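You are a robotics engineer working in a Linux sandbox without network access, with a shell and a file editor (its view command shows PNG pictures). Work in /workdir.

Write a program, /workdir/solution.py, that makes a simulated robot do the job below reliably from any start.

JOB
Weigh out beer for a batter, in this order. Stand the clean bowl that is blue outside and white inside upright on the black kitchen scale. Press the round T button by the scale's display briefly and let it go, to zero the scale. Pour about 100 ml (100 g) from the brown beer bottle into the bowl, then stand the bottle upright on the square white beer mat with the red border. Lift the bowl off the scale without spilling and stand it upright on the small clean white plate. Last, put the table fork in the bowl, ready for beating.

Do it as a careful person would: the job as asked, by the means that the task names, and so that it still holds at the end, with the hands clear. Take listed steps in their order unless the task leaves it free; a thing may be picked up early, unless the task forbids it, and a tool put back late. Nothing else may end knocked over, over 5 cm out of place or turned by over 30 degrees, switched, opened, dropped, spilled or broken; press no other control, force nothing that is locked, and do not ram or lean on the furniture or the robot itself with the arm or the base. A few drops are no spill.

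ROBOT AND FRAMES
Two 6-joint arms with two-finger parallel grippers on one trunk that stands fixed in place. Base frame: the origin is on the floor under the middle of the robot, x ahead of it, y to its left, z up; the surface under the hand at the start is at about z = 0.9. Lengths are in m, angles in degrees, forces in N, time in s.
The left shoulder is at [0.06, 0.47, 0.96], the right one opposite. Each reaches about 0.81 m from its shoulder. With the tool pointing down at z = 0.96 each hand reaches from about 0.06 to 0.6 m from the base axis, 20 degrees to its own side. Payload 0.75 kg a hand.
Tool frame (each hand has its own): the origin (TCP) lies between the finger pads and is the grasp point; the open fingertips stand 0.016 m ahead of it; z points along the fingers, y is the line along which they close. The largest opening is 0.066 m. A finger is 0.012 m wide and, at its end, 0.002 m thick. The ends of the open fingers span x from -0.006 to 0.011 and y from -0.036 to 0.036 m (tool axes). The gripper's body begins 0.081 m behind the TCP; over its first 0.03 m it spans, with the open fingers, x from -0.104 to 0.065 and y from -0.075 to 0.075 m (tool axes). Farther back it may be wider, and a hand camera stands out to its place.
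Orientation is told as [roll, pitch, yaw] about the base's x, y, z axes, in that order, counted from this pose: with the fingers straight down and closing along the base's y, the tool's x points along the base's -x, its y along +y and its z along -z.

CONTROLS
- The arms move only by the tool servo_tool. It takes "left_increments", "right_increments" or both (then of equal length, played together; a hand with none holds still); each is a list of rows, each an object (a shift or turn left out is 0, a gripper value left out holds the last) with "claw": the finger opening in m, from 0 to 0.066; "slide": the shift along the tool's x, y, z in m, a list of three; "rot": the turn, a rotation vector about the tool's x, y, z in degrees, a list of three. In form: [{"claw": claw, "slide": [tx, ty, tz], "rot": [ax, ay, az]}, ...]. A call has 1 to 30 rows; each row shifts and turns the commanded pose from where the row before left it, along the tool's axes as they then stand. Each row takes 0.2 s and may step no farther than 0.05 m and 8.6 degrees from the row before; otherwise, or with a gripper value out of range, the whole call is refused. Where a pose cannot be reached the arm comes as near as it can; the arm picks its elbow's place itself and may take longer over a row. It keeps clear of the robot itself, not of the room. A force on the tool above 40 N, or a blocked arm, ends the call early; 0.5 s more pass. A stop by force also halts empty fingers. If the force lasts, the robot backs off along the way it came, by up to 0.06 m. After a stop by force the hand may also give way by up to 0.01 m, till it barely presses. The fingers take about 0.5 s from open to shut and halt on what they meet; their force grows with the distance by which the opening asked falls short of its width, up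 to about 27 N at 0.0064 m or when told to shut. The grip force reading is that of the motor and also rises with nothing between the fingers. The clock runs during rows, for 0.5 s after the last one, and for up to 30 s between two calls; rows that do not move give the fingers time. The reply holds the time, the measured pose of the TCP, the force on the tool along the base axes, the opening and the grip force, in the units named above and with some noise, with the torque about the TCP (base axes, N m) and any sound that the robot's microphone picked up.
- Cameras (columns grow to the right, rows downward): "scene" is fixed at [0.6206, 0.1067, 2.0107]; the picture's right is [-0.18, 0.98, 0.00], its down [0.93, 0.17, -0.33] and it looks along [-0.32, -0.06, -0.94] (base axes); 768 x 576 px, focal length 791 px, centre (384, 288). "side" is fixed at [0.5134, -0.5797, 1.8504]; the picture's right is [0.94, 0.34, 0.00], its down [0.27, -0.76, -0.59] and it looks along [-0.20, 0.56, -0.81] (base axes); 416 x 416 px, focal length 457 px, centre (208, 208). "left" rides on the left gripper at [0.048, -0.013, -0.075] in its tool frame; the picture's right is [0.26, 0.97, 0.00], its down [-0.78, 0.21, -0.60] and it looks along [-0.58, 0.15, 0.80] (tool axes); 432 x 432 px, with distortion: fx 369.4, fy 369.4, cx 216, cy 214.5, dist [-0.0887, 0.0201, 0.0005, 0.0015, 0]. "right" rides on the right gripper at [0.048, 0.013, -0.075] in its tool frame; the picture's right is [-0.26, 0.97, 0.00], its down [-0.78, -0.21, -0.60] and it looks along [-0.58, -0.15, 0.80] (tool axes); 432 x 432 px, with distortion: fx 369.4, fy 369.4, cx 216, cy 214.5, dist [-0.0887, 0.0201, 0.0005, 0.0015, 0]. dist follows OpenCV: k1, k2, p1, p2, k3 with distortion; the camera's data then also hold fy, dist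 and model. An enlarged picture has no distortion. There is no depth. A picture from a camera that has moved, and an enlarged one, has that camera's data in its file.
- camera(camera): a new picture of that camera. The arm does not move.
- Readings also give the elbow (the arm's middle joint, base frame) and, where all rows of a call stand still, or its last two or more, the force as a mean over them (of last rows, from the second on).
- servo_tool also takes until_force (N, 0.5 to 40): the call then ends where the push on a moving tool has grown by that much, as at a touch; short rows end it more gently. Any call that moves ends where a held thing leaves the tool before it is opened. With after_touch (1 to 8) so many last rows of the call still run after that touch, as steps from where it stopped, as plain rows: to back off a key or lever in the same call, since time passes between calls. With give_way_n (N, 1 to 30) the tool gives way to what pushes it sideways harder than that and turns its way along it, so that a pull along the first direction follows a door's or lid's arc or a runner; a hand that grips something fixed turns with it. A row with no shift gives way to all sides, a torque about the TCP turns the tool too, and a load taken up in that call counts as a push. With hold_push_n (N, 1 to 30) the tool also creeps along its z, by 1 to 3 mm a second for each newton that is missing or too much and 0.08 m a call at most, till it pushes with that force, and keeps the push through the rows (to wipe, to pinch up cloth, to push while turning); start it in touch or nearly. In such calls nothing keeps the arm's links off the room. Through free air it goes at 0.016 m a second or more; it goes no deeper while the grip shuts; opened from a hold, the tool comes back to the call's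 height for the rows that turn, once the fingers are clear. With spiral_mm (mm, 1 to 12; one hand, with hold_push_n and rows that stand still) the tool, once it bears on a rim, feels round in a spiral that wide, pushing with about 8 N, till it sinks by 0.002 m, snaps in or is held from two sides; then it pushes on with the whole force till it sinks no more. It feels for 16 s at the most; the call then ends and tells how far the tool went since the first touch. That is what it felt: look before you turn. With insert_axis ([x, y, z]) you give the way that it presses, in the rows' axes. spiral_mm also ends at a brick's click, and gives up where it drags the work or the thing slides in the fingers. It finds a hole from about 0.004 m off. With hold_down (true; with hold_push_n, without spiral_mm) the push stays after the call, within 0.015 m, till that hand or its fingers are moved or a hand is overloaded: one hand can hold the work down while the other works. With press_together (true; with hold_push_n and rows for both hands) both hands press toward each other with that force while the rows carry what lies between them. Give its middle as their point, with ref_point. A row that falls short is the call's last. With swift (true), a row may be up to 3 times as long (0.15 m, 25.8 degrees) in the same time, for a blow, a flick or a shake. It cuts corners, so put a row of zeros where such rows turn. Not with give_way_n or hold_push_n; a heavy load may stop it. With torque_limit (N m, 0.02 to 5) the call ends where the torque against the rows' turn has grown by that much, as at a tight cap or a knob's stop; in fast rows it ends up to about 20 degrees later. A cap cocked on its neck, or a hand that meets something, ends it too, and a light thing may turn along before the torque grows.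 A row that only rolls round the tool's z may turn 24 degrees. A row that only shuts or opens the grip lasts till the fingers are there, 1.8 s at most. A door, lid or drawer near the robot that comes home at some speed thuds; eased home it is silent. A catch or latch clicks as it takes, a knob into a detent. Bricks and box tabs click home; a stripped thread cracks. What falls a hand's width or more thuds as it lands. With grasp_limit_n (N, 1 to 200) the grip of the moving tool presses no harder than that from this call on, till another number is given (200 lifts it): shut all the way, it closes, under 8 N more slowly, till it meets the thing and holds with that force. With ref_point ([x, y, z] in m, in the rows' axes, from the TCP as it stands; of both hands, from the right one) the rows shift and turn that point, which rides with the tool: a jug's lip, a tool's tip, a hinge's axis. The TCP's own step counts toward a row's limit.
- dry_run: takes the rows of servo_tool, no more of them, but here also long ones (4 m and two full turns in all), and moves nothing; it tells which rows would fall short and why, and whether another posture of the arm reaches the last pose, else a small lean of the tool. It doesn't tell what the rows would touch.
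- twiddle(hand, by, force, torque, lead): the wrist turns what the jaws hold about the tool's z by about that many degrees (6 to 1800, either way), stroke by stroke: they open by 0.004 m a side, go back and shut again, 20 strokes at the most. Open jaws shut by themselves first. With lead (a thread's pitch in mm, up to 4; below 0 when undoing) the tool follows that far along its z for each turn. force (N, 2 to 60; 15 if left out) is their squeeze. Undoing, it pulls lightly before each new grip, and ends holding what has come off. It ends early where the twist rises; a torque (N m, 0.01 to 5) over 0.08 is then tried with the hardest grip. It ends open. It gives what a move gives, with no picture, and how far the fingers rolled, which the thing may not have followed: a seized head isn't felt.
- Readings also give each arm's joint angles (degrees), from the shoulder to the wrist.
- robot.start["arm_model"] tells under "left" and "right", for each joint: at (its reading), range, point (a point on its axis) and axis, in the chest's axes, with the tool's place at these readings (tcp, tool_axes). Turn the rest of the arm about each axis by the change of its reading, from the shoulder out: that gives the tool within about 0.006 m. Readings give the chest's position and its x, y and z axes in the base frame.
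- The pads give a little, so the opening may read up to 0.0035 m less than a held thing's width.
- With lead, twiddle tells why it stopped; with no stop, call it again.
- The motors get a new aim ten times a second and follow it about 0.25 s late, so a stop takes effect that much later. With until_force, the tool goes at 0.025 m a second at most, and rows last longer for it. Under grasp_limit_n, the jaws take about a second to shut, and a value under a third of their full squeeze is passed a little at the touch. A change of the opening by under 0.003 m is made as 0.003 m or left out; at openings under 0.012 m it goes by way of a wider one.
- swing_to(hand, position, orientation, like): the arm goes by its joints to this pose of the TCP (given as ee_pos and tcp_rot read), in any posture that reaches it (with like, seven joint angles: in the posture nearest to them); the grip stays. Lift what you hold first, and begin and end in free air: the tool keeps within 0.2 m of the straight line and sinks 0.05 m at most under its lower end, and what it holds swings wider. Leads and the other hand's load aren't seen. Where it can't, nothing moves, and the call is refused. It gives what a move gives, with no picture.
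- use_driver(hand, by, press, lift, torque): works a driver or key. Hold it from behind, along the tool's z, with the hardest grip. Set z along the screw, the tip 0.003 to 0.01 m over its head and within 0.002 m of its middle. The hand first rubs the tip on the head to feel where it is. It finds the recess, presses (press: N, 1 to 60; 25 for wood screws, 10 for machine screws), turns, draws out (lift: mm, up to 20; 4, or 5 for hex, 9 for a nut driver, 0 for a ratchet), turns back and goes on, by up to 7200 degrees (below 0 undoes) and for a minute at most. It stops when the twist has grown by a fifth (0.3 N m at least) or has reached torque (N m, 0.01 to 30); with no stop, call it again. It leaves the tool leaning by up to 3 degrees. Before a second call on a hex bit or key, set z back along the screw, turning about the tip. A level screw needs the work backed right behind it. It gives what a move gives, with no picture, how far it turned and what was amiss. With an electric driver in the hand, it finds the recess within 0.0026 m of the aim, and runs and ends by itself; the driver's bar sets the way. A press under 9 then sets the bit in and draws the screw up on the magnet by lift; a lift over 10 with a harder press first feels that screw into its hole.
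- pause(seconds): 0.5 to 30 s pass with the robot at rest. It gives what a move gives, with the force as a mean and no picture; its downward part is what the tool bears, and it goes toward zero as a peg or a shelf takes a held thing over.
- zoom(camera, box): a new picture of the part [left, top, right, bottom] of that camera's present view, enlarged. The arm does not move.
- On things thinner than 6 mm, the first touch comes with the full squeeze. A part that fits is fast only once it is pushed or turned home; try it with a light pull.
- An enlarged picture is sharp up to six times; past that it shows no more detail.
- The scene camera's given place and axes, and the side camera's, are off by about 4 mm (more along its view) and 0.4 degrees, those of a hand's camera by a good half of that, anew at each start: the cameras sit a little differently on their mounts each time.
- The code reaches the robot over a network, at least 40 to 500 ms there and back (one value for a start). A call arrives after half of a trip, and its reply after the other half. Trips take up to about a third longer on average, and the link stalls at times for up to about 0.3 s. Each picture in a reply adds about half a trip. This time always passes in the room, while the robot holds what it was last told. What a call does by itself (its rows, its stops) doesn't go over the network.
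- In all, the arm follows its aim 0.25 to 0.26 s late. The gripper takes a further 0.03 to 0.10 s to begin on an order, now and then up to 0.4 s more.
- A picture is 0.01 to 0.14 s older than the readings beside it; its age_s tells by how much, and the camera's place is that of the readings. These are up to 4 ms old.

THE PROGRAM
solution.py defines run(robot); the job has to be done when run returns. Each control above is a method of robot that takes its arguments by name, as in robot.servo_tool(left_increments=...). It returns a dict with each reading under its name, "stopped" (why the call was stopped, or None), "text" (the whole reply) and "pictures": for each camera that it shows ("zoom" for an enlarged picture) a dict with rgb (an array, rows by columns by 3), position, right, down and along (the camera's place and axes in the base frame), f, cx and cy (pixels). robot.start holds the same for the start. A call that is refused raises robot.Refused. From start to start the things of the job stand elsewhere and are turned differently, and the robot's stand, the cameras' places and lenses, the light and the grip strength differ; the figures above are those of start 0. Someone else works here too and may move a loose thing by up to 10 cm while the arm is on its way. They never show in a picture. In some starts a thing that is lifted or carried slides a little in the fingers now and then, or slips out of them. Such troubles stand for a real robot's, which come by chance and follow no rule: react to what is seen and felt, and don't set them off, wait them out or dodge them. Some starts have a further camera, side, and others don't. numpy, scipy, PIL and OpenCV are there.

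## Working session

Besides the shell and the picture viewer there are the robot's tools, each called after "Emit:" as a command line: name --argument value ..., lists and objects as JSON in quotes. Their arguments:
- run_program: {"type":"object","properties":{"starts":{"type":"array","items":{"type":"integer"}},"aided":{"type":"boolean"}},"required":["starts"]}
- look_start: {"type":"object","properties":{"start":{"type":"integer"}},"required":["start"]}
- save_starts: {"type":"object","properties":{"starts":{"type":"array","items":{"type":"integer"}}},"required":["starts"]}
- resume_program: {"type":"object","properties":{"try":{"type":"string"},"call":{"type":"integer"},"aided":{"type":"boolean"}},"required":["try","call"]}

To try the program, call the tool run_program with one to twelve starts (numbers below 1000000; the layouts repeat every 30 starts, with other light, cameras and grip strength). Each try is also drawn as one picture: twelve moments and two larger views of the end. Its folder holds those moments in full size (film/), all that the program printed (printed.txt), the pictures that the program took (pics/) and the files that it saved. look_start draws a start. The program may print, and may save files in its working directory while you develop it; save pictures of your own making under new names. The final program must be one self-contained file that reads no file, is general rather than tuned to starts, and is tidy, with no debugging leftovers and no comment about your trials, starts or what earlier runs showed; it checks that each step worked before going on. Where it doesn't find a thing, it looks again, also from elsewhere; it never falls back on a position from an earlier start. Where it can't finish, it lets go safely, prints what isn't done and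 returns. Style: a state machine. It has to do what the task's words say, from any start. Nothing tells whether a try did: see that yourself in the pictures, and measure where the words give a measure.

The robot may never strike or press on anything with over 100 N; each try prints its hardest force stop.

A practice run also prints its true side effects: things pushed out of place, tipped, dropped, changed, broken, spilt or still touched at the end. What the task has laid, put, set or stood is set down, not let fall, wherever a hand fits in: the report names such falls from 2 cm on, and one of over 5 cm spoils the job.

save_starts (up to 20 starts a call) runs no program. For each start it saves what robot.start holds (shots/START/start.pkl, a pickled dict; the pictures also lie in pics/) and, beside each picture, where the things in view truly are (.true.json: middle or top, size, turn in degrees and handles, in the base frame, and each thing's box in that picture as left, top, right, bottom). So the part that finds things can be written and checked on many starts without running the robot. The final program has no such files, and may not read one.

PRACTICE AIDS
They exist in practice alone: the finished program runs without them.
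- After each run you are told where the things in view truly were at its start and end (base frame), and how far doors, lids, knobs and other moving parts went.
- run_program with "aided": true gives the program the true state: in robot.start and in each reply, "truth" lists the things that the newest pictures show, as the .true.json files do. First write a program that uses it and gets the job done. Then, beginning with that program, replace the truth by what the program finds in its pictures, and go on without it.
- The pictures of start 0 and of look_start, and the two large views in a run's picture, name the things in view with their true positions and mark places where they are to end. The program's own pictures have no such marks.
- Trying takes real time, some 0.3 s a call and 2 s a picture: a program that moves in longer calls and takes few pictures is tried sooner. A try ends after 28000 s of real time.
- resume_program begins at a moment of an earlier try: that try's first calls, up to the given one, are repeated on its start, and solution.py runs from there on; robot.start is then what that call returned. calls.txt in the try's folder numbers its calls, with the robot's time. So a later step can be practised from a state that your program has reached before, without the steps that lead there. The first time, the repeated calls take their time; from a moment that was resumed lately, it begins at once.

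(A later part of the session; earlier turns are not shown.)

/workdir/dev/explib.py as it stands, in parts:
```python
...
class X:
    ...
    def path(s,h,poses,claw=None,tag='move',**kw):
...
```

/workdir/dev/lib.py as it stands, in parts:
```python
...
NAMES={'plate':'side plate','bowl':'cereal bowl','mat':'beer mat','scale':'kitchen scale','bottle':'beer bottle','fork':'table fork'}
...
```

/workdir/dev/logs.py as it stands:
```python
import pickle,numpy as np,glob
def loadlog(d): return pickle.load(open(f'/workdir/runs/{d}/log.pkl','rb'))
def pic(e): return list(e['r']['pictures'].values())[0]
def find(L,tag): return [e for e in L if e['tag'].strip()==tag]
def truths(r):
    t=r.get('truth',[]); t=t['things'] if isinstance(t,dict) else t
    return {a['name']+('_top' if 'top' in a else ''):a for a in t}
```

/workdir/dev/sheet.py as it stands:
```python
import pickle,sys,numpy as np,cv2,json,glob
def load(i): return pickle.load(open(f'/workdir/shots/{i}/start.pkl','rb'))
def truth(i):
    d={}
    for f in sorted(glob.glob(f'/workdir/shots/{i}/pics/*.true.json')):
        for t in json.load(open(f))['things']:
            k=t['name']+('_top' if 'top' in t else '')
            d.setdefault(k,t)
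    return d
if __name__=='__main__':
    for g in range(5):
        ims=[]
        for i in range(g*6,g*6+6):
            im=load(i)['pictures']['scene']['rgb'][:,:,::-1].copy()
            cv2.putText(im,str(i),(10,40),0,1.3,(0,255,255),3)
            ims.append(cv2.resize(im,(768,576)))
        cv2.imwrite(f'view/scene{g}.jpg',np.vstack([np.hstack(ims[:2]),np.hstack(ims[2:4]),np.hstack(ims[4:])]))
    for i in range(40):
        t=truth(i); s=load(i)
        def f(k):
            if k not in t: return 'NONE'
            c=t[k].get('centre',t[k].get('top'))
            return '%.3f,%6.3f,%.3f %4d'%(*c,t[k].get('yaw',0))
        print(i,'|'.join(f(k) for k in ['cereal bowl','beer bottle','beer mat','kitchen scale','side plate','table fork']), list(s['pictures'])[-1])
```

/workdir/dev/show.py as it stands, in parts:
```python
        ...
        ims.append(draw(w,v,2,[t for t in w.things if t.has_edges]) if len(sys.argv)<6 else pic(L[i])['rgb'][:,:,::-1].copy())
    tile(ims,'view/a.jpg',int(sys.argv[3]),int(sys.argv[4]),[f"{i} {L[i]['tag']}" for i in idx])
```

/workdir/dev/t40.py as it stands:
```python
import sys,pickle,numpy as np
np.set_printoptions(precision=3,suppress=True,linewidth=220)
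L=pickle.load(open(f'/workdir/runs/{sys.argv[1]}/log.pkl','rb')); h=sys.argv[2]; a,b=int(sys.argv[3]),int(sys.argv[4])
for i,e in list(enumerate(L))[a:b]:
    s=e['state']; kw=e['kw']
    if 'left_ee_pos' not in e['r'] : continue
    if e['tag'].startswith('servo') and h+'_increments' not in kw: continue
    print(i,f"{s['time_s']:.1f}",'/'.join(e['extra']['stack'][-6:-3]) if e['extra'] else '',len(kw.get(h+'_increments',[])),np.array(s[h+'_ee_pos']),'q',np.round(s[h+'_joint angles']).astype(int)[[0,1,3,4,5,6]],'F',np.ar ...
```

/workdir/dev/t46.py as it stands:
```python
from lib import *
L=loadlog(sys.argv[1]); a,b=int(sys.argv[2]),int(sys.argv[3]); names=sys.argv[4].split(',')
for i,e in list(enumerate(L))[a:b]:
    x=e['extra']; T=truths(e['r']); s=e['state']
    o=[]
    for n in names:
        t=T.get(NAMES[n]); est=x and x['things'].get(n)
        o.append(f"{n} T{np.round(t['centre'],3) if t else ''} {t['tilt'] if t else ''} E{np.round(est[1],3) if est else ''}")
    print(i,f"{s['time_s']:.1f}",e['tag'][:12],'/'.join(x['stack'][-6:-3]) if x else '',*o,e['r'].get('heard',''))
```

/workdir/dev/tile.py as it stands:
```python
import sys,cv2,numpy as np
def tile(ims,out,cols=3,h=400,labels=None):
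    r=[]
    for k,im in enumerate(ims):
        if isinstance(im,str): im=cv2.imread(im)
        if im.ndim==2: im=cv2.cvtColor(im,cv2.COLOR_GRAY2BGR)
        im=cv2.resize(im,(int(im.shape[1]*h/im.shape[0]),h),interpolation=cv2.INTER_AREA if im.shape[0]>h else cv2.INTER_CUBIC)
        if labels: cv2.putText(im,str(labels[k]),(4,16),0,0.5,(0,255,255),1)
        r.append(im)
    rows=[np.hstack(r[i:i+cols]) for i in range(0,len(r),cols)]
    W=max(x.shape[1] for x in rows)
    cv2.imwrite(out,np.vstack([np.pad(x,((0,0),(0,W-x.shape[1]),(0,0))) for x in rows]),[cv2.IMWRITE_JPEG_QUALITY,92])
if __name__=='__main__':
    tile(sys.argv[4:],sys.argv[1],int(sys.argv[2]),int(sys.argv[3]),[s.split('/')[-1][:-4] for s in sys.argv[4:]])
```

View /workdir/view/a.jpg

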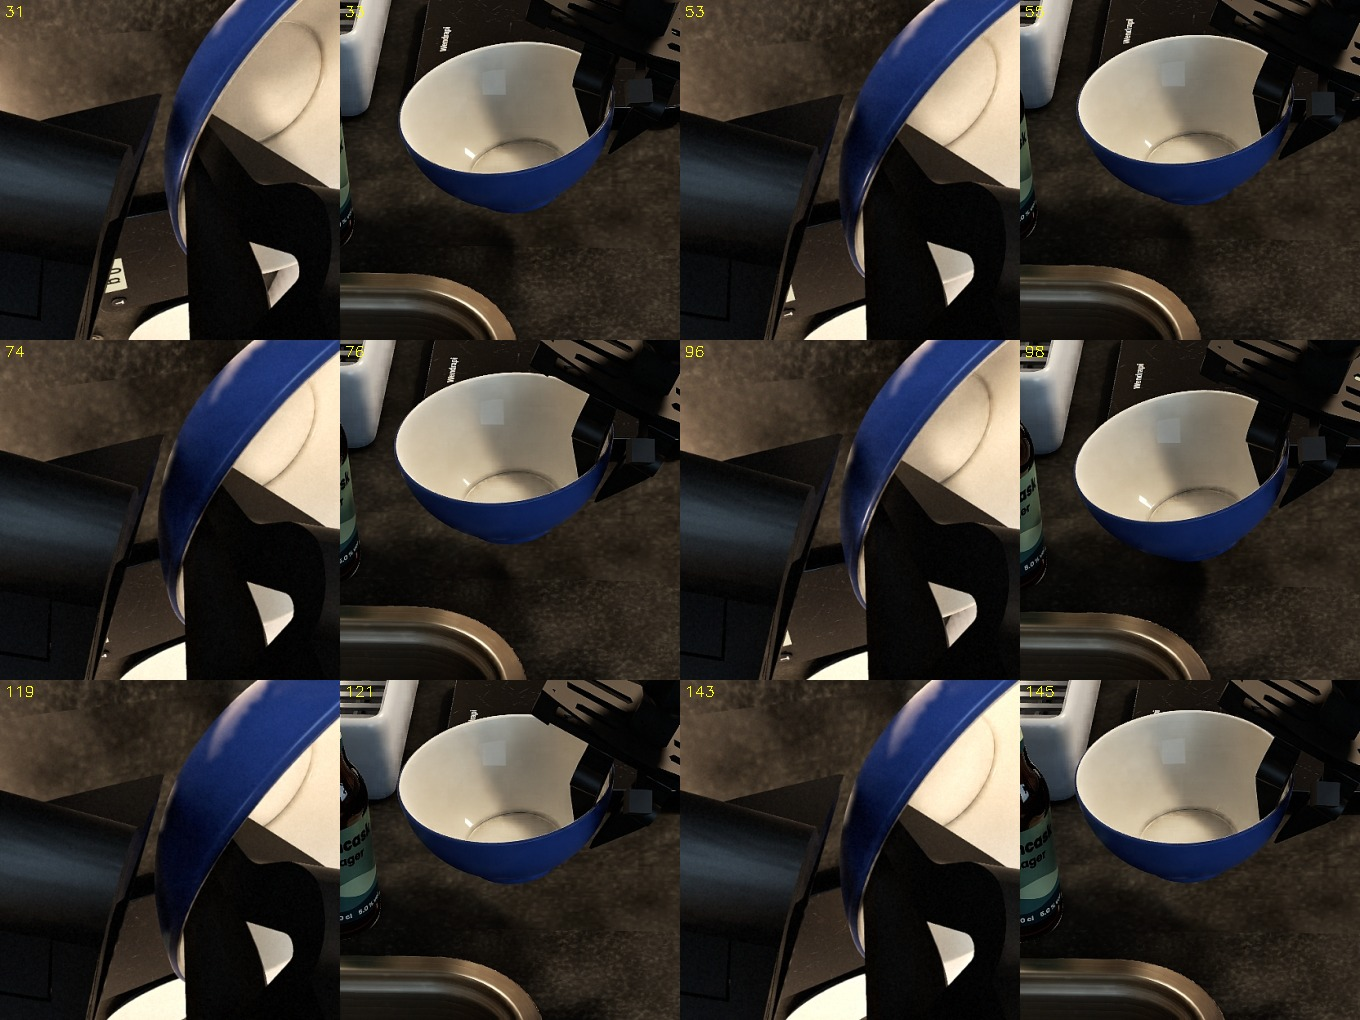

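```bash
cd /workdir; export OMP_NUM_THREADS=1 OPENBLAS_NUM_THREADS=1; sed -i "s#'view/a.jpg'#'/workdir/view/a.jpg'#" dev/show.py; cd dev; python3 show.py 015_start42 '[245,249,251,275,298,318]' 3 432 raw; ls -la ../view/a.jpg
```

```text
-rw-r--r-- 1 agent agent 211252 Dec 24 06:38 ../view/a.jpg
```

View /workdir/view/a.jpg

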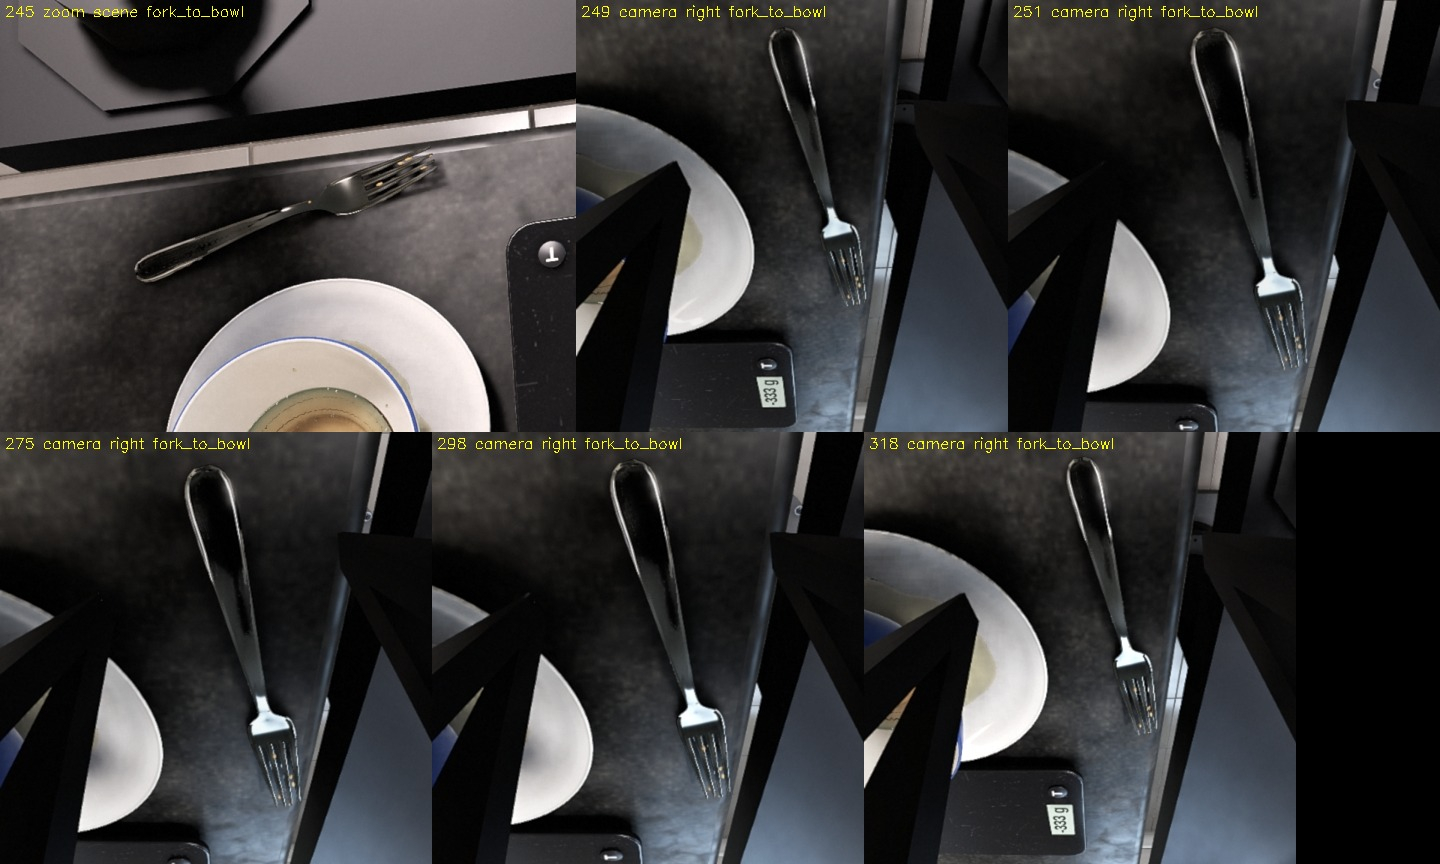

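```bash
cd /workdir/dev; export OMP_NUM_THREADS=1 OPENBLAS_NUM_THREADS=1; python3 show.py 015_start42 '[181,198,199,200,201,208,217,228,232,240,241,255]' 4 300 raw; python3 - <<'EOF'
from lib import *
L=loadlog('015_start42')
for i in list(range(38,52))+list(range(189,206))+list(range(224,238)):
    e=L[i]; s=e['state']
    if 'left_ee_pos' in e['r']: print(i,s['time_s'],e['tag'][:10],s['right_width'],s['right_gripper_force'],e['r'].get('heard'),[k for k in e['r'] if 'sound' in k])
print(truths(L[240]['r'])['cereal bowl'])
print(L[196]['r']['text'][:1500])
EOF
```

```text
38 111.7 servo_tool 0.042 0.0 None []
39 113.0 servo_tool 0.0096 25.1 None []
40 114.7 servo_tool 0.0096 24.9 None []
41 116.1 servo_tool 0.0096 25.0 None []
45 122.6 servo_tool 0.0096 25.4 None []
50 127.2 servo_tool 0.0096 25.0 None []
51 128.7 servo_tool 0.0096 25.1 None []
189 356.3 servo_tool 0.0418 0.1 None []
190 357.6 servo_tool 0.0092 25.0 None []
191 359.4 servo_tool 0.0092 24.8 None []
192 360.9 servo_tool 0.0092 25.2 None []
196 366.5 servo_tool 0.018 24.7 None []
197 368.1 servo_tool 0.0046 25.1 None []
203 374.8 servo_tool 0.003 25.2 None []
204 376.1 servo_tool 0.003 25.0 None []
205 377.6 servo_tool 0.042 0.1 None []
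224 429.4 servo_tool 0.042 0.0 None []
225 430.8 servo_tool 0.0102 24.9 None []
226 432.5 servo_tool 0.01 24.8 None []
227 433.8 servo_tool 0.01 24.7 None []
231 438.6 servo_tool 0.0168 25.2 None []
233 440.9 servo_tool 0.0052 25.1 None []
234 442.3 servo_tool 0.0043 24.7 None []
235 445.0 servo_tool 0.006 25.3 None []
236 446.4 servo_tool 0.0058 25.1 None []
237 447.9 servo_tool 0.042 1.1 None []
{'name': 'cereal bowl', 'centre': [0.44, -0.344, 0.94], 'size': [0.15, 0.148, 0.068], 'yaw': 40.0, 'tilt': 0, 'foot_top_z': [0.906, 0.974]}
time_s: 366.5
left_ee_pos: [0.1416, -0.1157, 1.0718]
left_tcp_rot: [24.2, -41.5, -68.5]
left_contact_force: [0.1, 8.2, -0.4]
left_torque: [0.0, 0.03, 0.04]
left_width: 0.066
left_gripper_force: 0.0
left_joint angles: [94.4, 31.0, 0.0, 54.8, -41.8, 71.8, 40.6]
left_elbow: [0.044, 0.2652, 1.186]
right_ee_pos: [0.3635, -0.3073, 1.0008]
right_tcp_rot: [-25.8, -2.6, 58.1]
right_contact_force: [6.8, 8.4, 1.0]
right_torque: [-0.26, 0.41, -0.08]
right_width: 0.018
right_gripper_force: 24.7
right_joint angles: [41.8, -8.5, 0.0, 115.0, -26.5, 65.8, -6.4]
right_elbow: [0.0709, -0.46, 1.2651]
right joints allow a turn about the tool's z of: [180.0, -170.0]
chest position: [0.0001, 0.0001, 0.96]
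chest axes: [[1.0, 0.0, -0.0001], [0.0, 1.0, 0.0], [0.0001, 0.0, 1.0]]
```

View /workdir/view/a.jpg

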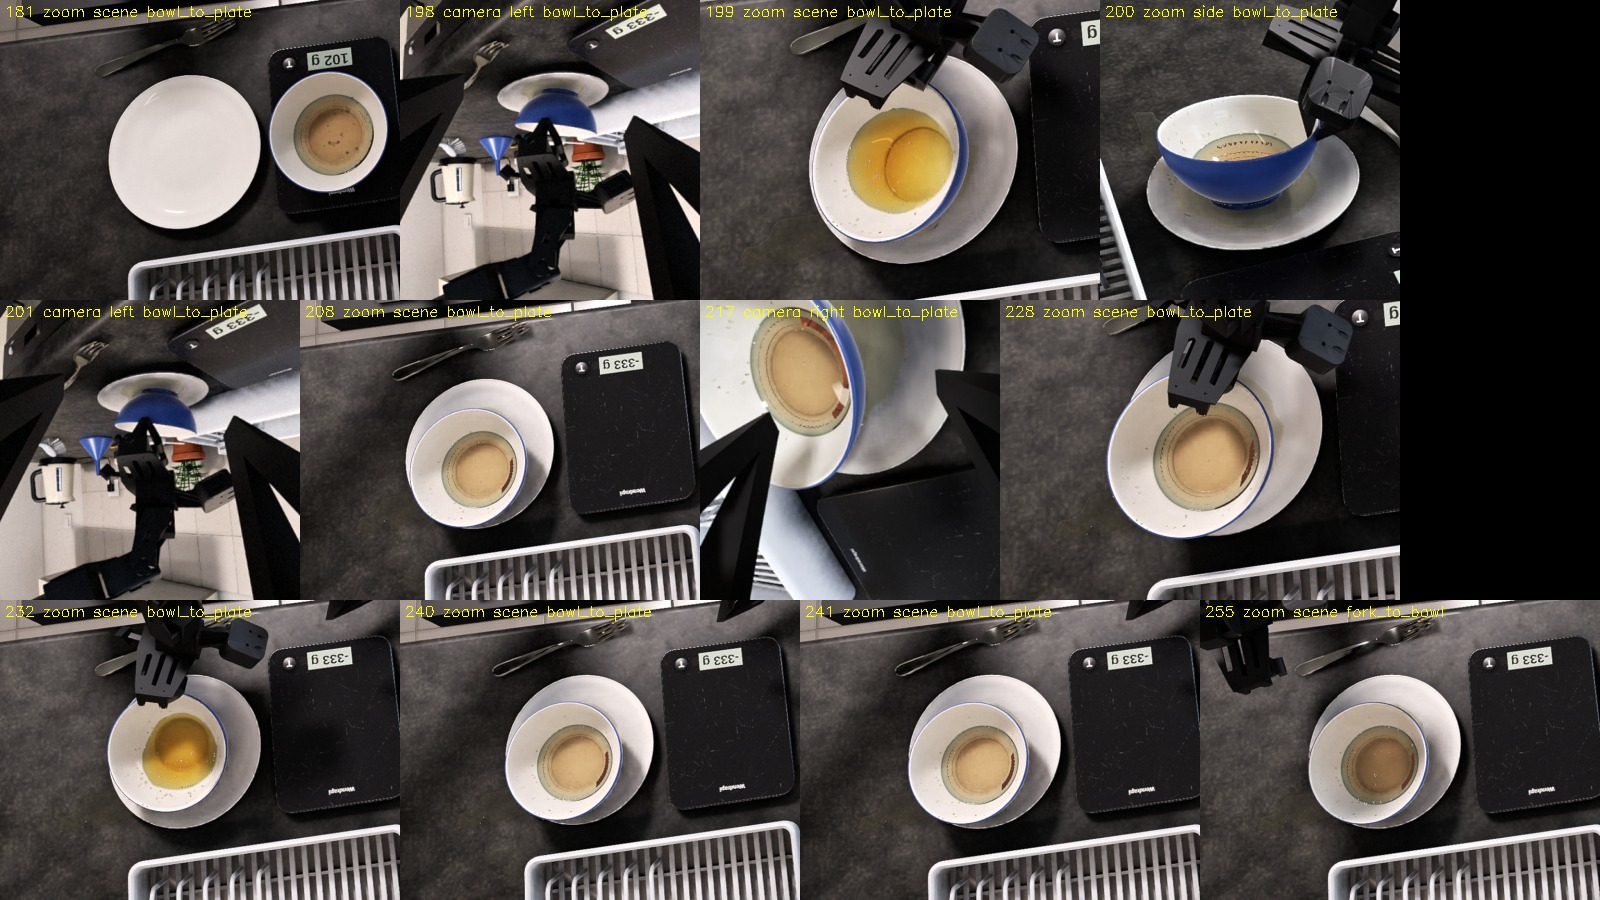

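```bash
cd /workdir/dev; export OMP_NUM_THREADS=1 OPENBLAS_NUM_THREADS=1; cat slides.py; cat > t51.py <<'EOF'
"""every hold of the bowl: per call, tilt, width and true height of the grip above the foot"""
from lib import *
import os
for run in sorted(sum([glob.glob(f'/workdir/runs/{p}*') for p in sys.argv[2:]],[])):
    run=os.path.basename(run)
    try: L=loadlog(run)
    except Exception: continue
    name=sys.argv[1]; out=[]; prev=False
    for i,e in enumerate(L[:-1]):
        x=L[i+1]['extra']; t=truths(e['r']).get(NAMES[name])
        h=x and x['things'].get(name,(0,0,None))[2]
        if h and not prev: out.append(f"\n   {e['tag'].split()[-1][:13]:13s} {e['state'][h+'_gripper_force']:.0f}N")
        prev=h
        if h and t and e['tag'].startswith('servo') and h+'_increments' in e['kw']:
            s=e['state']; out.append(f"{e['extra']['stack'][-4][:2]}:{s[h+'_width']*1000:.0f}/{t['tilt']}/{(s[h+'_ee_pos'][2]-t['foot_top_z'][0])*1000:.0f}")
    print(run,' '.join(out))
EOF
python3 t51.py bowl 013 014 015 | cut -c1-170
```

```text
from show import *
def slides(run,thr=2.5):
    L=loadlog(run); link,w=setup(L[0]['r']); last={}; out=[]
    for i,e in enumerate(L[:-1]):
        x=e['extra']
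        if not x or 'left_ee_pos' not in e['r']: continue
        link.readings={**link.readings,**e['state']}
        for n in('bowl','bottle','fork'):
            h=L[i+1]['extra']['things'].get(n,(0,0,None))[2] or x['things'].get(n,(0,0,None))[2]
            if not h: last.pop(n,None); continue
            if NAMES[n] not in truths(e['r']): continue
            if n not in last: w.mean,w.blocks=x['mean'],x['blocks']; out.append(f"\n  {n} {h[0]} t{e['state']['time_s']:.0f} w{e['state'][h+'_width']*1000:.1f} f{e['state'][h+'_gripper_force']:.0f}:")
            a=truths(e['r'])[NAMES[n]]; Rh,ph=w.arms[h].pose(); c=(a['centre']-ph)@Rh*1000; wd=e['state'][h+'_width']*1000
            if n not in last: out.append(str(c.round().astype(int)))
            if wd>20 and n!='bottle' or wd>63: continue
            if n in last and (norm(c-last[n][0])>thr or abs(wd-last[n][1])>1): out.append(f"[{i} t{e['state']['time_s']:.0f} {x['stack'][-5]} d{(c-last[n][0]).round().astype(int)} w{wd:.1f} tilt{a['tilt']} z{a['centre'][2]} {e['r'].get('heard','')[:30]}]")
            last[n]=c,wd
    print(run,' '.join(out).replace('[ ','[').replace('  ',' '))
for r in sys.argv[1:]: slides(r)
013_start13 
   bowl_to_scale 21N ta:9/2/50 mo:9/2/51 tr:9/0/45 mo:9/0/45 mo:9/1/45 se:9/1/45 
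   bowl_to_plate 21N ta:10/0/47 mo:10/1/48 se:10/1/48 tr:10/0/49 mo:10/1/51 mo:10/1/50 se:10/1/50
013_start17 
   bowl_to_scale 33N ta:8/0/51 mo:8/0/53 se:8/1/53 tr:8/1/52 mo:8/1/51 mo:8/1/51 se:8/1/51 
   bowl_to_plate 33N ta:9/1/49 mo:9/0/49 se:9/1/50 tr:9/1/48 mo:9/1/48 se:9/0/47 mo:9/1/46 se:9/1/46
013_start18 
   bowl_to_scale 33N ta:10/1/50 mo:10/1/52 se:10/2/51 tr:10/1/51 se:10/0/51 mo:10/0/51 mo:10/0/50 se:10/1/51 
   bowl_to_plate 33N ta:8/1/48 mo:8/1/48 se:8/2/49 tr:8/0/47 mo:8/1/46 mo:8/1/46 se:8/1/46
013_start19 
   bowl_to_scale 33N ta:9/1/49 mo:9/1/48 tr:9/0/46 mo:9/0/46 mo:9/0/44 se:9/0/44
013_start20 
   bowl_to_scale 33N ta:10/1/43 mo:10/1/43 tr:10/0/43 mo:10/0/44 mo:10/1/43 se:10/1/43 
   bowl_to_plate 33N ta:9/1/43 mo:9/1/44 se:9/1/43 tr:9/0/46 mo:9/1/46 se:9/0/45 mo:9/1/45 se:9/1/45
013_start21 
   bowl_to_scale 26N ta:9/0/46 mo:9/0/47 tr:9/1/49 mo:9/1/50 mo:9/1/48 se:9/1/48 
   bowl_to_plate 26N ta:10/2/47 mo:10/1/46 se:10/1/47 tr:10/0/45 mo:10/0/45 mo:10/0/45 se:10/0/45
013_start23 
   bowl_to_scale 33N ta:9/1/46 mo:9/1/46 se:9/2/46 tr:9/0/46 se:9/1/46 se:9/1/47 mo:9/1/46 mo:9/0/44 se:9/0/45 
   bowl_to_plate 34N ta:8/1/51 mo:8/1/51 tr:8/0/51 mo:8/0/50 mo:8/1/50 se:8/1/50
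013_start25 
   bowl_to_scale 33N ta:10/0/45 mo:10/0/46 tr:10/1/46 mo:10/1/47 mo:10/1/46 se:10/0/46 
   bowl_to_plate 33N ta:10/1/50 mo:10/1/50 tr:10/1/53 mo:10/1/53 mo:10/2/51 se:10/2/51
013_start26 
   bowl_to_scale 22N ta:10/1/48 mo:10/1/48 se:10/1/49 tr:10/1/46 se:10/1/46 mo:10/1/47 mo:10/1/46 se:10/1/46 
   bowl_to_plate 23N ta:10/2/49 mo:10/2/48 se:10/2/49 tr:10/1/49 mo:10/2/50 se:10/0/47 mo:10/1/47 se:10/1/47
013_start28 
   bowl_to_scale 33N ta:10/1/49 mo:10/1/50 tr:10/0/50 mo:10/0/49 mo:10/1/50 se:10/1/50 
   bowl_to_plate 33N ta:10/1/45 mo:10/1/47 se:10/1/45 tr:10/0/46 mo:10/1/47 se:10/0/46 mo:10/1/46 se:10/1/46
013_start29 
   bowl_to_scale 27N ta:10/1/51 mo:10/1/50 se:10/2/51 tr:10/1/50 mo:10/1/51 mo:10/1/50 se:10/1/50 
   bowl_to_plate 27N ta:9/0/49 mo:17/23/112 tr:16/22/110 mo:13/12/86 mo:9/1/54 se:9/1/54
013_start6 
   bowl_to_scale 33N ta:11/2/49 mo:11/2/50 tr:11/1/50 mo:11/0/48 mo:11/1/49 se:11/1/49 
   bowl_to_plate 33N ta:8/1/45 mo:8/0/43 tr:8/1/46 mo:8/0/46 mo:8/0/44 se:8/0/44
014_start14 
   bowl_to_scale 33N ta:10/0/46 mo:10/1/47 se:10/0/45 tr:10/0/49 mo:10/1/49 mo:9/0/49 se:9/0/48 
   bowl_to_plate 32N ta:10/1/51 mo:10/0/50 se:10/1/50 tr:10/0/52 mo:10/1/53 se:10/0/52 mo:10/1/51 se:10/1/51
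014_start19 
   bowl_to_scale 33N ta:9/0/46 mo:9/0/46 tr:9/1/45 mo:9/1/46 mo:9/0/44 se:9/1/44 
   bowl_to_plate 33N ta:10/0/41 mo:10/0/41 tr:10/1/43 mo:10/1/44 se:10/1/43 mo:10/1/42 se:10/1/42
014_start21 
   bowl_to_scale 26N ta:9/1/48 mo:9/1/48 tr:9/1/49 se:9/0/48 mo:9/0/48 mo:9/1/48 se:9/1/48 
   bowl_to_plate 26N ta:9/0/45 mo:9/1/46 tr:9/1/47 mo:9/0/47 mo:9/1/46 se:9/1/45
014_start22 
   bowl_to_scale 27N ta:10/0/43 mo:10/0/43 tr:10/1/45 mo:10/1/47 mo:10/1/44 se:10/0/43 
   bowl_to_plate 26N ta:10/2/49 mo:10/2/49 tr:10/1/49 mo:10/1/50 se:10/0/48 mo:10/3/49 se:10/2/48
014_start24 
   bowl_to_scale 33N ta:10/0/49 mo:10/0/50 tr:10/0/48 tr:10/1/48 mo:10/1/48 se:10/1/49 mo:10/1/49 se:10/1/48 
   bowl_to_plate 33N ta:9/1/50 mo:9/1/50 se:9/1/50 tr:9/1/51 mo:9/0/50 mo:9/0/50 se:9/0/50
014_start27 
   bowl_to_scale 33N ta:10/1/49 mo:18/22/106 mo:10/4/53 mo:10/5/53 se:10/5/53 
   bowl_to_scale 33N ta:8/1/47 mo:8/1/46 tr:8/1/45 mo:8/1/45 mo:8/1/45 se:8/1/45 
   bowl_to_plate 33N ta:10/0/45 mo:10/0/45 se:10/1/45 tr:10/1/49 mo:10/0/47 mo:10/1/48 se:10/1/48
014_start29 
   bowl_to_scale 27N ta:10/0/48 mo:10/1/50 se:10/1/49 tr:9/0/48 mo:9/1/48 mo:9/1/48 se:9/1/48 
   bowl_to_plate 27N ta:8/1/50 mo:8/1/51 tr:8/1/53 mo:8/1/51 mo:8/0/49 se:8/0/49
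014_start30 
   bowl_to_scale 27N ta:9/0/44 mo:9/1/46 se:9/1/44 tr:9/1/44 mo:9/1/44 mo:9/1/44 se:9/1/44 
   bowl_to_plate 27N ta:10/2/54 mo:10/2/53 se:10/3/54 tr:10/0/54 mo:10/1/54 se:10/1/54 mo:10/2/53 se:10/2/53
014_start31 
   bowl_to_scale 32N ta:9/0/45 mo:9/1/45 tr:9/1/49 mo:9/1/48 mo:9/0/46 se:9/0/46 
   bowl_to_plate 32N ta:9/1/47 mo:9/1/48 se:9/1/47 tr:9/0/47 mo:9/1/48 se:9/1/47 mo:9/1/46 se:9/1/46
014_start34 
   bowl_to_scale 25N ta:8/1/47 mo:9/0/46 tr:8/1/47 mo:9/1/48 mo:8/0/46 se:8/0/46 
   bowl_to_plate 25N ta:9/1/46 mo:9/0/45 se:9/1/45 tr:9/0/45 mo:9/1/46 mo:9/1/45 se:9/1/45
014_start37 
   bowl_to_scale 27N ta:10/0/47 mo:10/0/48 se:10/1/47 tr:10/1/47 se:10/1/48 mo:10/0/47 mo:10/1/47 se:10/1/47 
   bowl_to_plate 28N ta:8/1/43 mo:8/0/43 se:8/1/44 tr:8/1/46 mo:8/0/45 mo:8/0/44 se:8/0/43
014_start39 
   bowl_to_scale 29N ta:10/1/47 mo:10/1/48 tr:10/2/51 mo:10/1/50 mo:10/1/47 se:10/1/47 
   bowl_to_plate 29N ta:9/0/44 mo:16/21/111 mo:12/8/74 mo:9/5/50 se:9/5/50 
   bowl_to_plate 29N ta:9/1/45 mo:9/0/44 se:9/1/44 tr:9/1/46 mo:9/2/48 se:9/0/45 mo:9/1/45 se:9/1/45
015_start40 
   bowl_to_scale 33N ta:10/0/52 mo:10/1/53 se:10/1/53 tr:10/0/53 se:10/1/53 mo:10/1/53 mo:10/1/52 se:10/1/53 
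   bowl_to_plate 33N ta:8/1/47 mo:8/1/45 se:8/1/46 tr:8/1/48 se:8/0/49 mo:8/1/49 mo:8/0/48 se:8/0/48
015_start41 
   bowl_to_scale 33N ta:9/0/47 mo:9/0/48 tr:9/0/47 mo:9/0/48 mo:9/1/48 se:9/1/48 
   bowl_to_plate 33N ta:10/1/45 mo:10/1/46 se:10/1/46 tr:10/0/46 mo:10/1/46 mo:10/1/46 se:10/1/46
015_start42 
   bowl_to_scale 25N ta:10/1/48 mo:10/1/48 se:10/1/48 tr:10/1/49 mo:10/2/49 se:10/0/48 mo:10/2/48 se:9/3/48 
   bowl_to_plate 25N ta:9/1/48 mo:9/1/49 se:9/1/49 tr:18/23/112 se:5/13/100 mo:3/13/80 se:3/13/80 
   bowl_to_plate 25N ta:10/1/49 mo:10/3/53 se:10/1/51 tr:17/15/105 mo:5/2/72 se:4/4/70 mo:6/21/76 se:6/20/75
015_start43 
   bowl_to_scale 33N ta:9/2/51 mo:17/23/111 mo:9/6/55 mo:9/6/54 se:9/6/55 
   bowl_to_scale 33N ta:9/2/51 mo:9/2/53 tr:9/0/47 mo:9/0/47 mo:9/1/47 se:9/1/47 
   bowl_to_plate 33N ta:10/1/49 mo:9/1/51 se:9/2/50 tr:9/0/51 mo:9/1/52 se:9/0/52 mo:9/1/52 se:9/1/52
015_start44 
   bowl_to_scale 28N ta:10/1/48 mo:10/1/48 se:10/1/47 tr:10/0/50 mo:10/1/52 mo:10/1/50 se:10/1/50 
   bowl_to_plate 28N ta:10/0/49 mo:10/1/50 se:10/0/49 tr:10/1/51 mo:10/1/51 mo:10/1/50 se:10/1/50
015_start45 
   bowl_to_scale 33N ta:8/0/45 mo:8/1/46 se:8/1/46 tr:9/1/46 se:8/0/46 mo:8/0/46 mo:8/1/46 se:8/1/46 
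   bowl_to_plate 33N ta:9/1/43 mo:9/1/44 se:14/14/84 se:14/14/83 mo:13/9/72 mo:9/5/48 se:9/5/48 
   bowl_to_plate 33N ta:8/1/42 mo:8/1/43 tr:8/2/46 mo:8/1/44 mo:8/1/44 se:8/1/44
015_start46 
   bowl_to_scale 33N ta:9/1/47 mo:9/1/47 tr:9/1/48 mo:9/1/46 mo:9/1/46 se:9/1/46 
   bowl_to_plate 33N ta:10/1/45 mo:10/0/46 se:10/1/45 tr:9/0/46 mo:10/0/45 se:10/1/47 mo:9/0/45 se:9/0/45
015_start47 
   bowl_to_scale 29N ta:8/1/52 mo:8/0/52 se:8/1/53 tr:8/0/51 se:8/0/51 se:8/0/50 mo:8/1/51 mo:8/1/51 se:8/1/51 
   bowl_to_plate 29N ta:10/0/47 mo:10/0/48 se:10/0/49 tr:10/0/46 mo:10/1/46 mo:10/1/46 se:10/1/46
015_start48 
   bowl_to_scale 26N ta:10/0/49 mo:10/1/50 se:10/0/49 tr:10/0/50 se:10/1/51 mo:10/1/50 mo:10/0/48 se:10/1/50 
   bowl_to_plate 26N ta:9/0/45 mo:9/1/47 se:9/1/47 tr:9/1/46 mo:9/2/47 se:9/0/44 mo:9/3/45 se:9/3/45
015_start49 
   bowl_to_scale 28N ta:9/0/45 mo:9/0/47 tr:9/1/44 mo:9/1/45 mo:9/1/42 se:9/1/42 
   bowl_to_plate 28N ta:10/0/40 mo:10/1/42 se:10/1/40 tr:10/1/41 mo:10/2/43 se:10/0/40 mo:10/1/40 se:10/1/41
015_start50 
   bowl_to_scale 23N ta:10/1/42 mo:10/1/43 se:10/1/41 tr:10/1/40 se:10/0/40 mo:10/0/40 mo:10/1/40 se:10/1/40 
   bowl_to_plate 23N ta:10/1/44 mo:10/1/44 se:10/1/44 tr:10/1/47 mo:10/1/47 se:10/1/47 mo:10/1/47 se:10/1/47
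015_start51 
   bowl_to_scale 28N ta:9/0/47 mo:9/1/48 tr:9/1/48 mo:9/1/49 mo:9/1/47 se:9/0/47 
   bowl_to_plate 28N ta:10/1/48 mo:10/1/48 se:10/1/48 tr:10/0/47 mo:10/1/47 mo:10/1/47 se:10/1/47
```

```bash
cd /workdir/dev; export OMP_NUM_THREADS=1 OPENBLAS_NUM_THREADS=1; python3 t46.py 015_start43 238 275 fork | cut -c1-170; python3 t40.py 015_start43 right 240 262;  python3 show.py 015_start43 'range(245,273)' 4 330 raw
```

```text
238 328.2 servo_tool f fork_to_bowl/park/travel fork T[ 0.28  -0.336  0.907] 0 E 
239 330.8 servo_tool f fork_to_bowl/park/travel fork T[ 0.28  -0.336  0.907] 0 E 
240 330.8 zoom scene f fork_to_bowl/find_fork/<genexpr> fork T[ 0.28  -0.336  0.907] 0 E 
241 330.8 zoom scene f <genexpr>/scan_for_fork/spots_fork fork T[ 0.28  -0.336  0.907] 0 E 
242 337.5 servo_tool f run/fork_to_bowl/travel fork T[ 0.28  -0.336  0.907] 0 E[ 0.283 -0.335  0.9  ] 
243 337.5 camera right take/<lambda>/spots_fork fork T[ 0.28  -0.336  0.907] 0 E[ 0.283 -0.335  0.9  ] 
244 339.3 servo_tool f take/go/move fork T[ 0.28  -0.336  0.907] 0 E[ 0.282 -0.333  0.9  ] 
245 339.3 camera right take/<lambda>/spots_fork fork T[ 0.28  -0.336  0.907] 0 E[ 0.282 -0.333  0.9  ] 
246 341.3 servo_tool f take/go/move fork T[ 0.28  -0.336  0.907] 0 E[ 0.283 -0.333  0.9  ] 
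247 342.3 servo_tool f fork_to_bowl/take/settle fork T[ 0.28  -0.336  0.907] 0 E[ 0.283 -0.333  0.9  ] 
248 343.2 servo_tool f fork_to_bowl/take/settle fork T[ 0.28  -0.336  0.907] 0 E[ 0.283 -0.333  0.9  ] 
249 344.8 servo_tool f take/go/move fork T[ 0.28  -0.336  0.907] 0 E[ 0.283 -0.333  0.9  ] 
250 345.8 servo_tool f run/fork_to_bowl/take fork T[ 0.28  -0.337  0.907] 0 E[ 0.283 -0.333  0.9  ] 
251 347.6 servo_tool f lift/shift/move fork T[ 0.282 -0.333  0.907] 0 E[ 0.282 -0.333  0.9  ] 
252 348.6 servo_tool f attempt/recover/let_go fork T[ 0.282 -0.333  0.907] 0 E[ 0.281 -0.334  0.939] 
253 350.0 servo_tool f attempt/recover/let_go fork T[ 0.282 -0.333  0.907] 0 E[ 0.282 -0.333  0.9  ] 
254 351.5 servo_tool f back_off/shift/move fork T[ 0.282 -0.333  0.907] 0 E[ 0.282 -0.333  0.9  ] 
255 351.5 zoom scene f confirm/<genexpr>/spots fork T[ 0.282 -0.333  0.907] 0 E[ 0.282 -0.333  0.9  ] 
256 351.5 zoom scene f confirm/<genexpr>/spots fork T[ 0.282 -0.333  0.907] 0 E[ 0.282 -0.333  0.9  ] 
257 351.5 zoom scene f confirm/<genexpr>/spots fork T[ 0.282 -0.333  0.907] 0 E[ 0.282 -0.333  0.9  ] 
258 351.5 zoom scene f confirm/<genexpr>/spots fork T[ 0.282 -0.333  0.907] 0 E[ 0.282 -0.333  0.9  ] 
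259 351.5 zoom scene f confirm/<genexpr>/spots fork T[ 0.282 -0.333  0.907] 0 E[ 0.282 -0.333  0.9  ] 
260 354.0 swing_to for attempt/recover/park fork T[ 0.282 -0.333  0.907] 0 E[ 0.282 -0.333  0.9  ] 
261 358.9 servo_tool f recover/park/travel fork T[ 0.282 -0.333  0.907] 0 E[ 0.282 -0.333  0.9  ] 
262 358.9 zoom scene f confirm/<genexpr>/spots fork T[ 0.282 -0.333  0.907] 0 E[ 0.282 -0.333  0.9  ] 
263 358.9 zoom scene f confirm/<genexpr>/spots fork T[ 0.282 -0.333  0.907] 0 E[ 0.282 -0.333  0.9  ] 
264 358.9 zoom scene f confirm/<genexpr>/spots fork T[ 0.282 -0.333  0.907] 0 E[ 0.282 -0.333  0.9  ] 
265 358.9 zoom scene f confirm/<genexpr>/spots fork T[ 0.282 -0.333  0.907] 0 E[ 0.282 -0.333  0.9  ] 
266 358.9 zoom scene f confirm/<genexpr>/spots fork T[ 0.282 -0.333  0.907] 0 E[ 0.282 -0.333  0.9  ] 
267 358.9 zoom scene f confirm/<genexpr>/spots fork T[ 0.282 -0.333  0.907] 0 E[ 0.282 -0.333  0.9  ] 
268 358.9 zoom scene f fork_to_bowl/fork_is_in/<genexpr> fork T[ 0.282 -0.333  0.907] 0 E[ 0.282 -0.333  0.9  ] 
269 358.9 zoom side fo fork_to_bowl/fork_is_in/<genexpr> fork T[ 0.282 -0.333  0.907] 0 E[ 0.282 -0.333  0.9  ] 
270 358.9 zoom scene i confirm/<genexpr>/spots fork T[ 0.282 -0.333  0.907] 0 E[ 0.282 -0.333  0.9  ] 
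271 358.9 zoom scene i confirm/<genexpr>/spots fork T[ 0.282 -0.333  0.907] 0 E[ 0.282 -0.333  0.9  ] 
272 358.9 zoom scene i confirm/<genexpr>/spots fork T[ 0.282 -0.333  0.907] 0 E[ 0.282 -0.333  0.9  ] 
273 358.9 zoom scene i confirm/<genexpr>/spots fork T[ 0.282 -0.333  0.907] 0 E[ 0.282 -0.333  0.9  ] 
242 337.5 run/fork_to_bowl/travel 23 [ 0.268 -0.25   1.029] q [ 48 -10 107  -2  84 127] F [9.5 8.8 5.2] w 0.066  
244 339.3 take/go/move 4 [ 0.269 -0.257  0.969] q [ 47  -8 116  -2  72 126] F [0.  1.2 7. ] w 0.066  
246 341.3 take/go/move 5 [ 0.281 -0.336  0.954] q [ 33 -14 126  -2  69 112] F [10.5  8.2  2.3] w 0.066  
247 342.3 fork_to_bowl/take/settle 2 [ 0.283 -0.34   0.954] q [ 32 -14 126  -2  69 111] F [-8.1 -4.2 -3.6] w 0.066  
248 343.2 fork_to_bowl/take/settle 2 [ 0.283 -0.337  0.954] q [ 33 -14 126  -2  69 112] F [-7.9 -6.2 -2.1] w 0.066  
249 344.8 take/go/move 5 [ 0.282 -0.336  0.918] q [ 33 -11 130  -2  62 112] F [1.3 0.6 7.6] w 0.0271  
250 345.8 run/fork_to_bowl/take 1 [ 0.282 -0.336  0.917] q [ 32 -11 130  -2  62 112] F [1.2 0.4 8.7] w 0.0073  
251 347.6 lift/shift/move 4 [ 0.281 -0.338  0.957] q [ 32 -14 125  -2  70 112] F [-3.9 -1.  -0.4] w 0.0 stopped in row 4 ( 
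253 350.0 attempt/recover/let_go 2 [ 0.282 -0.338  0.957] q [ 32 -14 125  -2  70 112] F [-4.  -3.5 -3.3] w 0.066  
254 351.5 back_off/shift/move 5 [ 0.283 -0.339  1.02 ] q [ 32 -18 116  -2  82 112] F [ 2.5  0.4 -9.6] w 0.066  
260 354.0 attempt/recover/park 0 [ 0.284 -0.339  1.021] q [ 32 -18 116  -2  83 112] F [3.3 3.3 3.4] w 0.066  
261 358.9 recover/park/travel 19 [ 0.193 -0.718  1.201] q [-60  -8  71  -3 118  -2] F [ -5.   11.6 -14.8] w 0.066  
```

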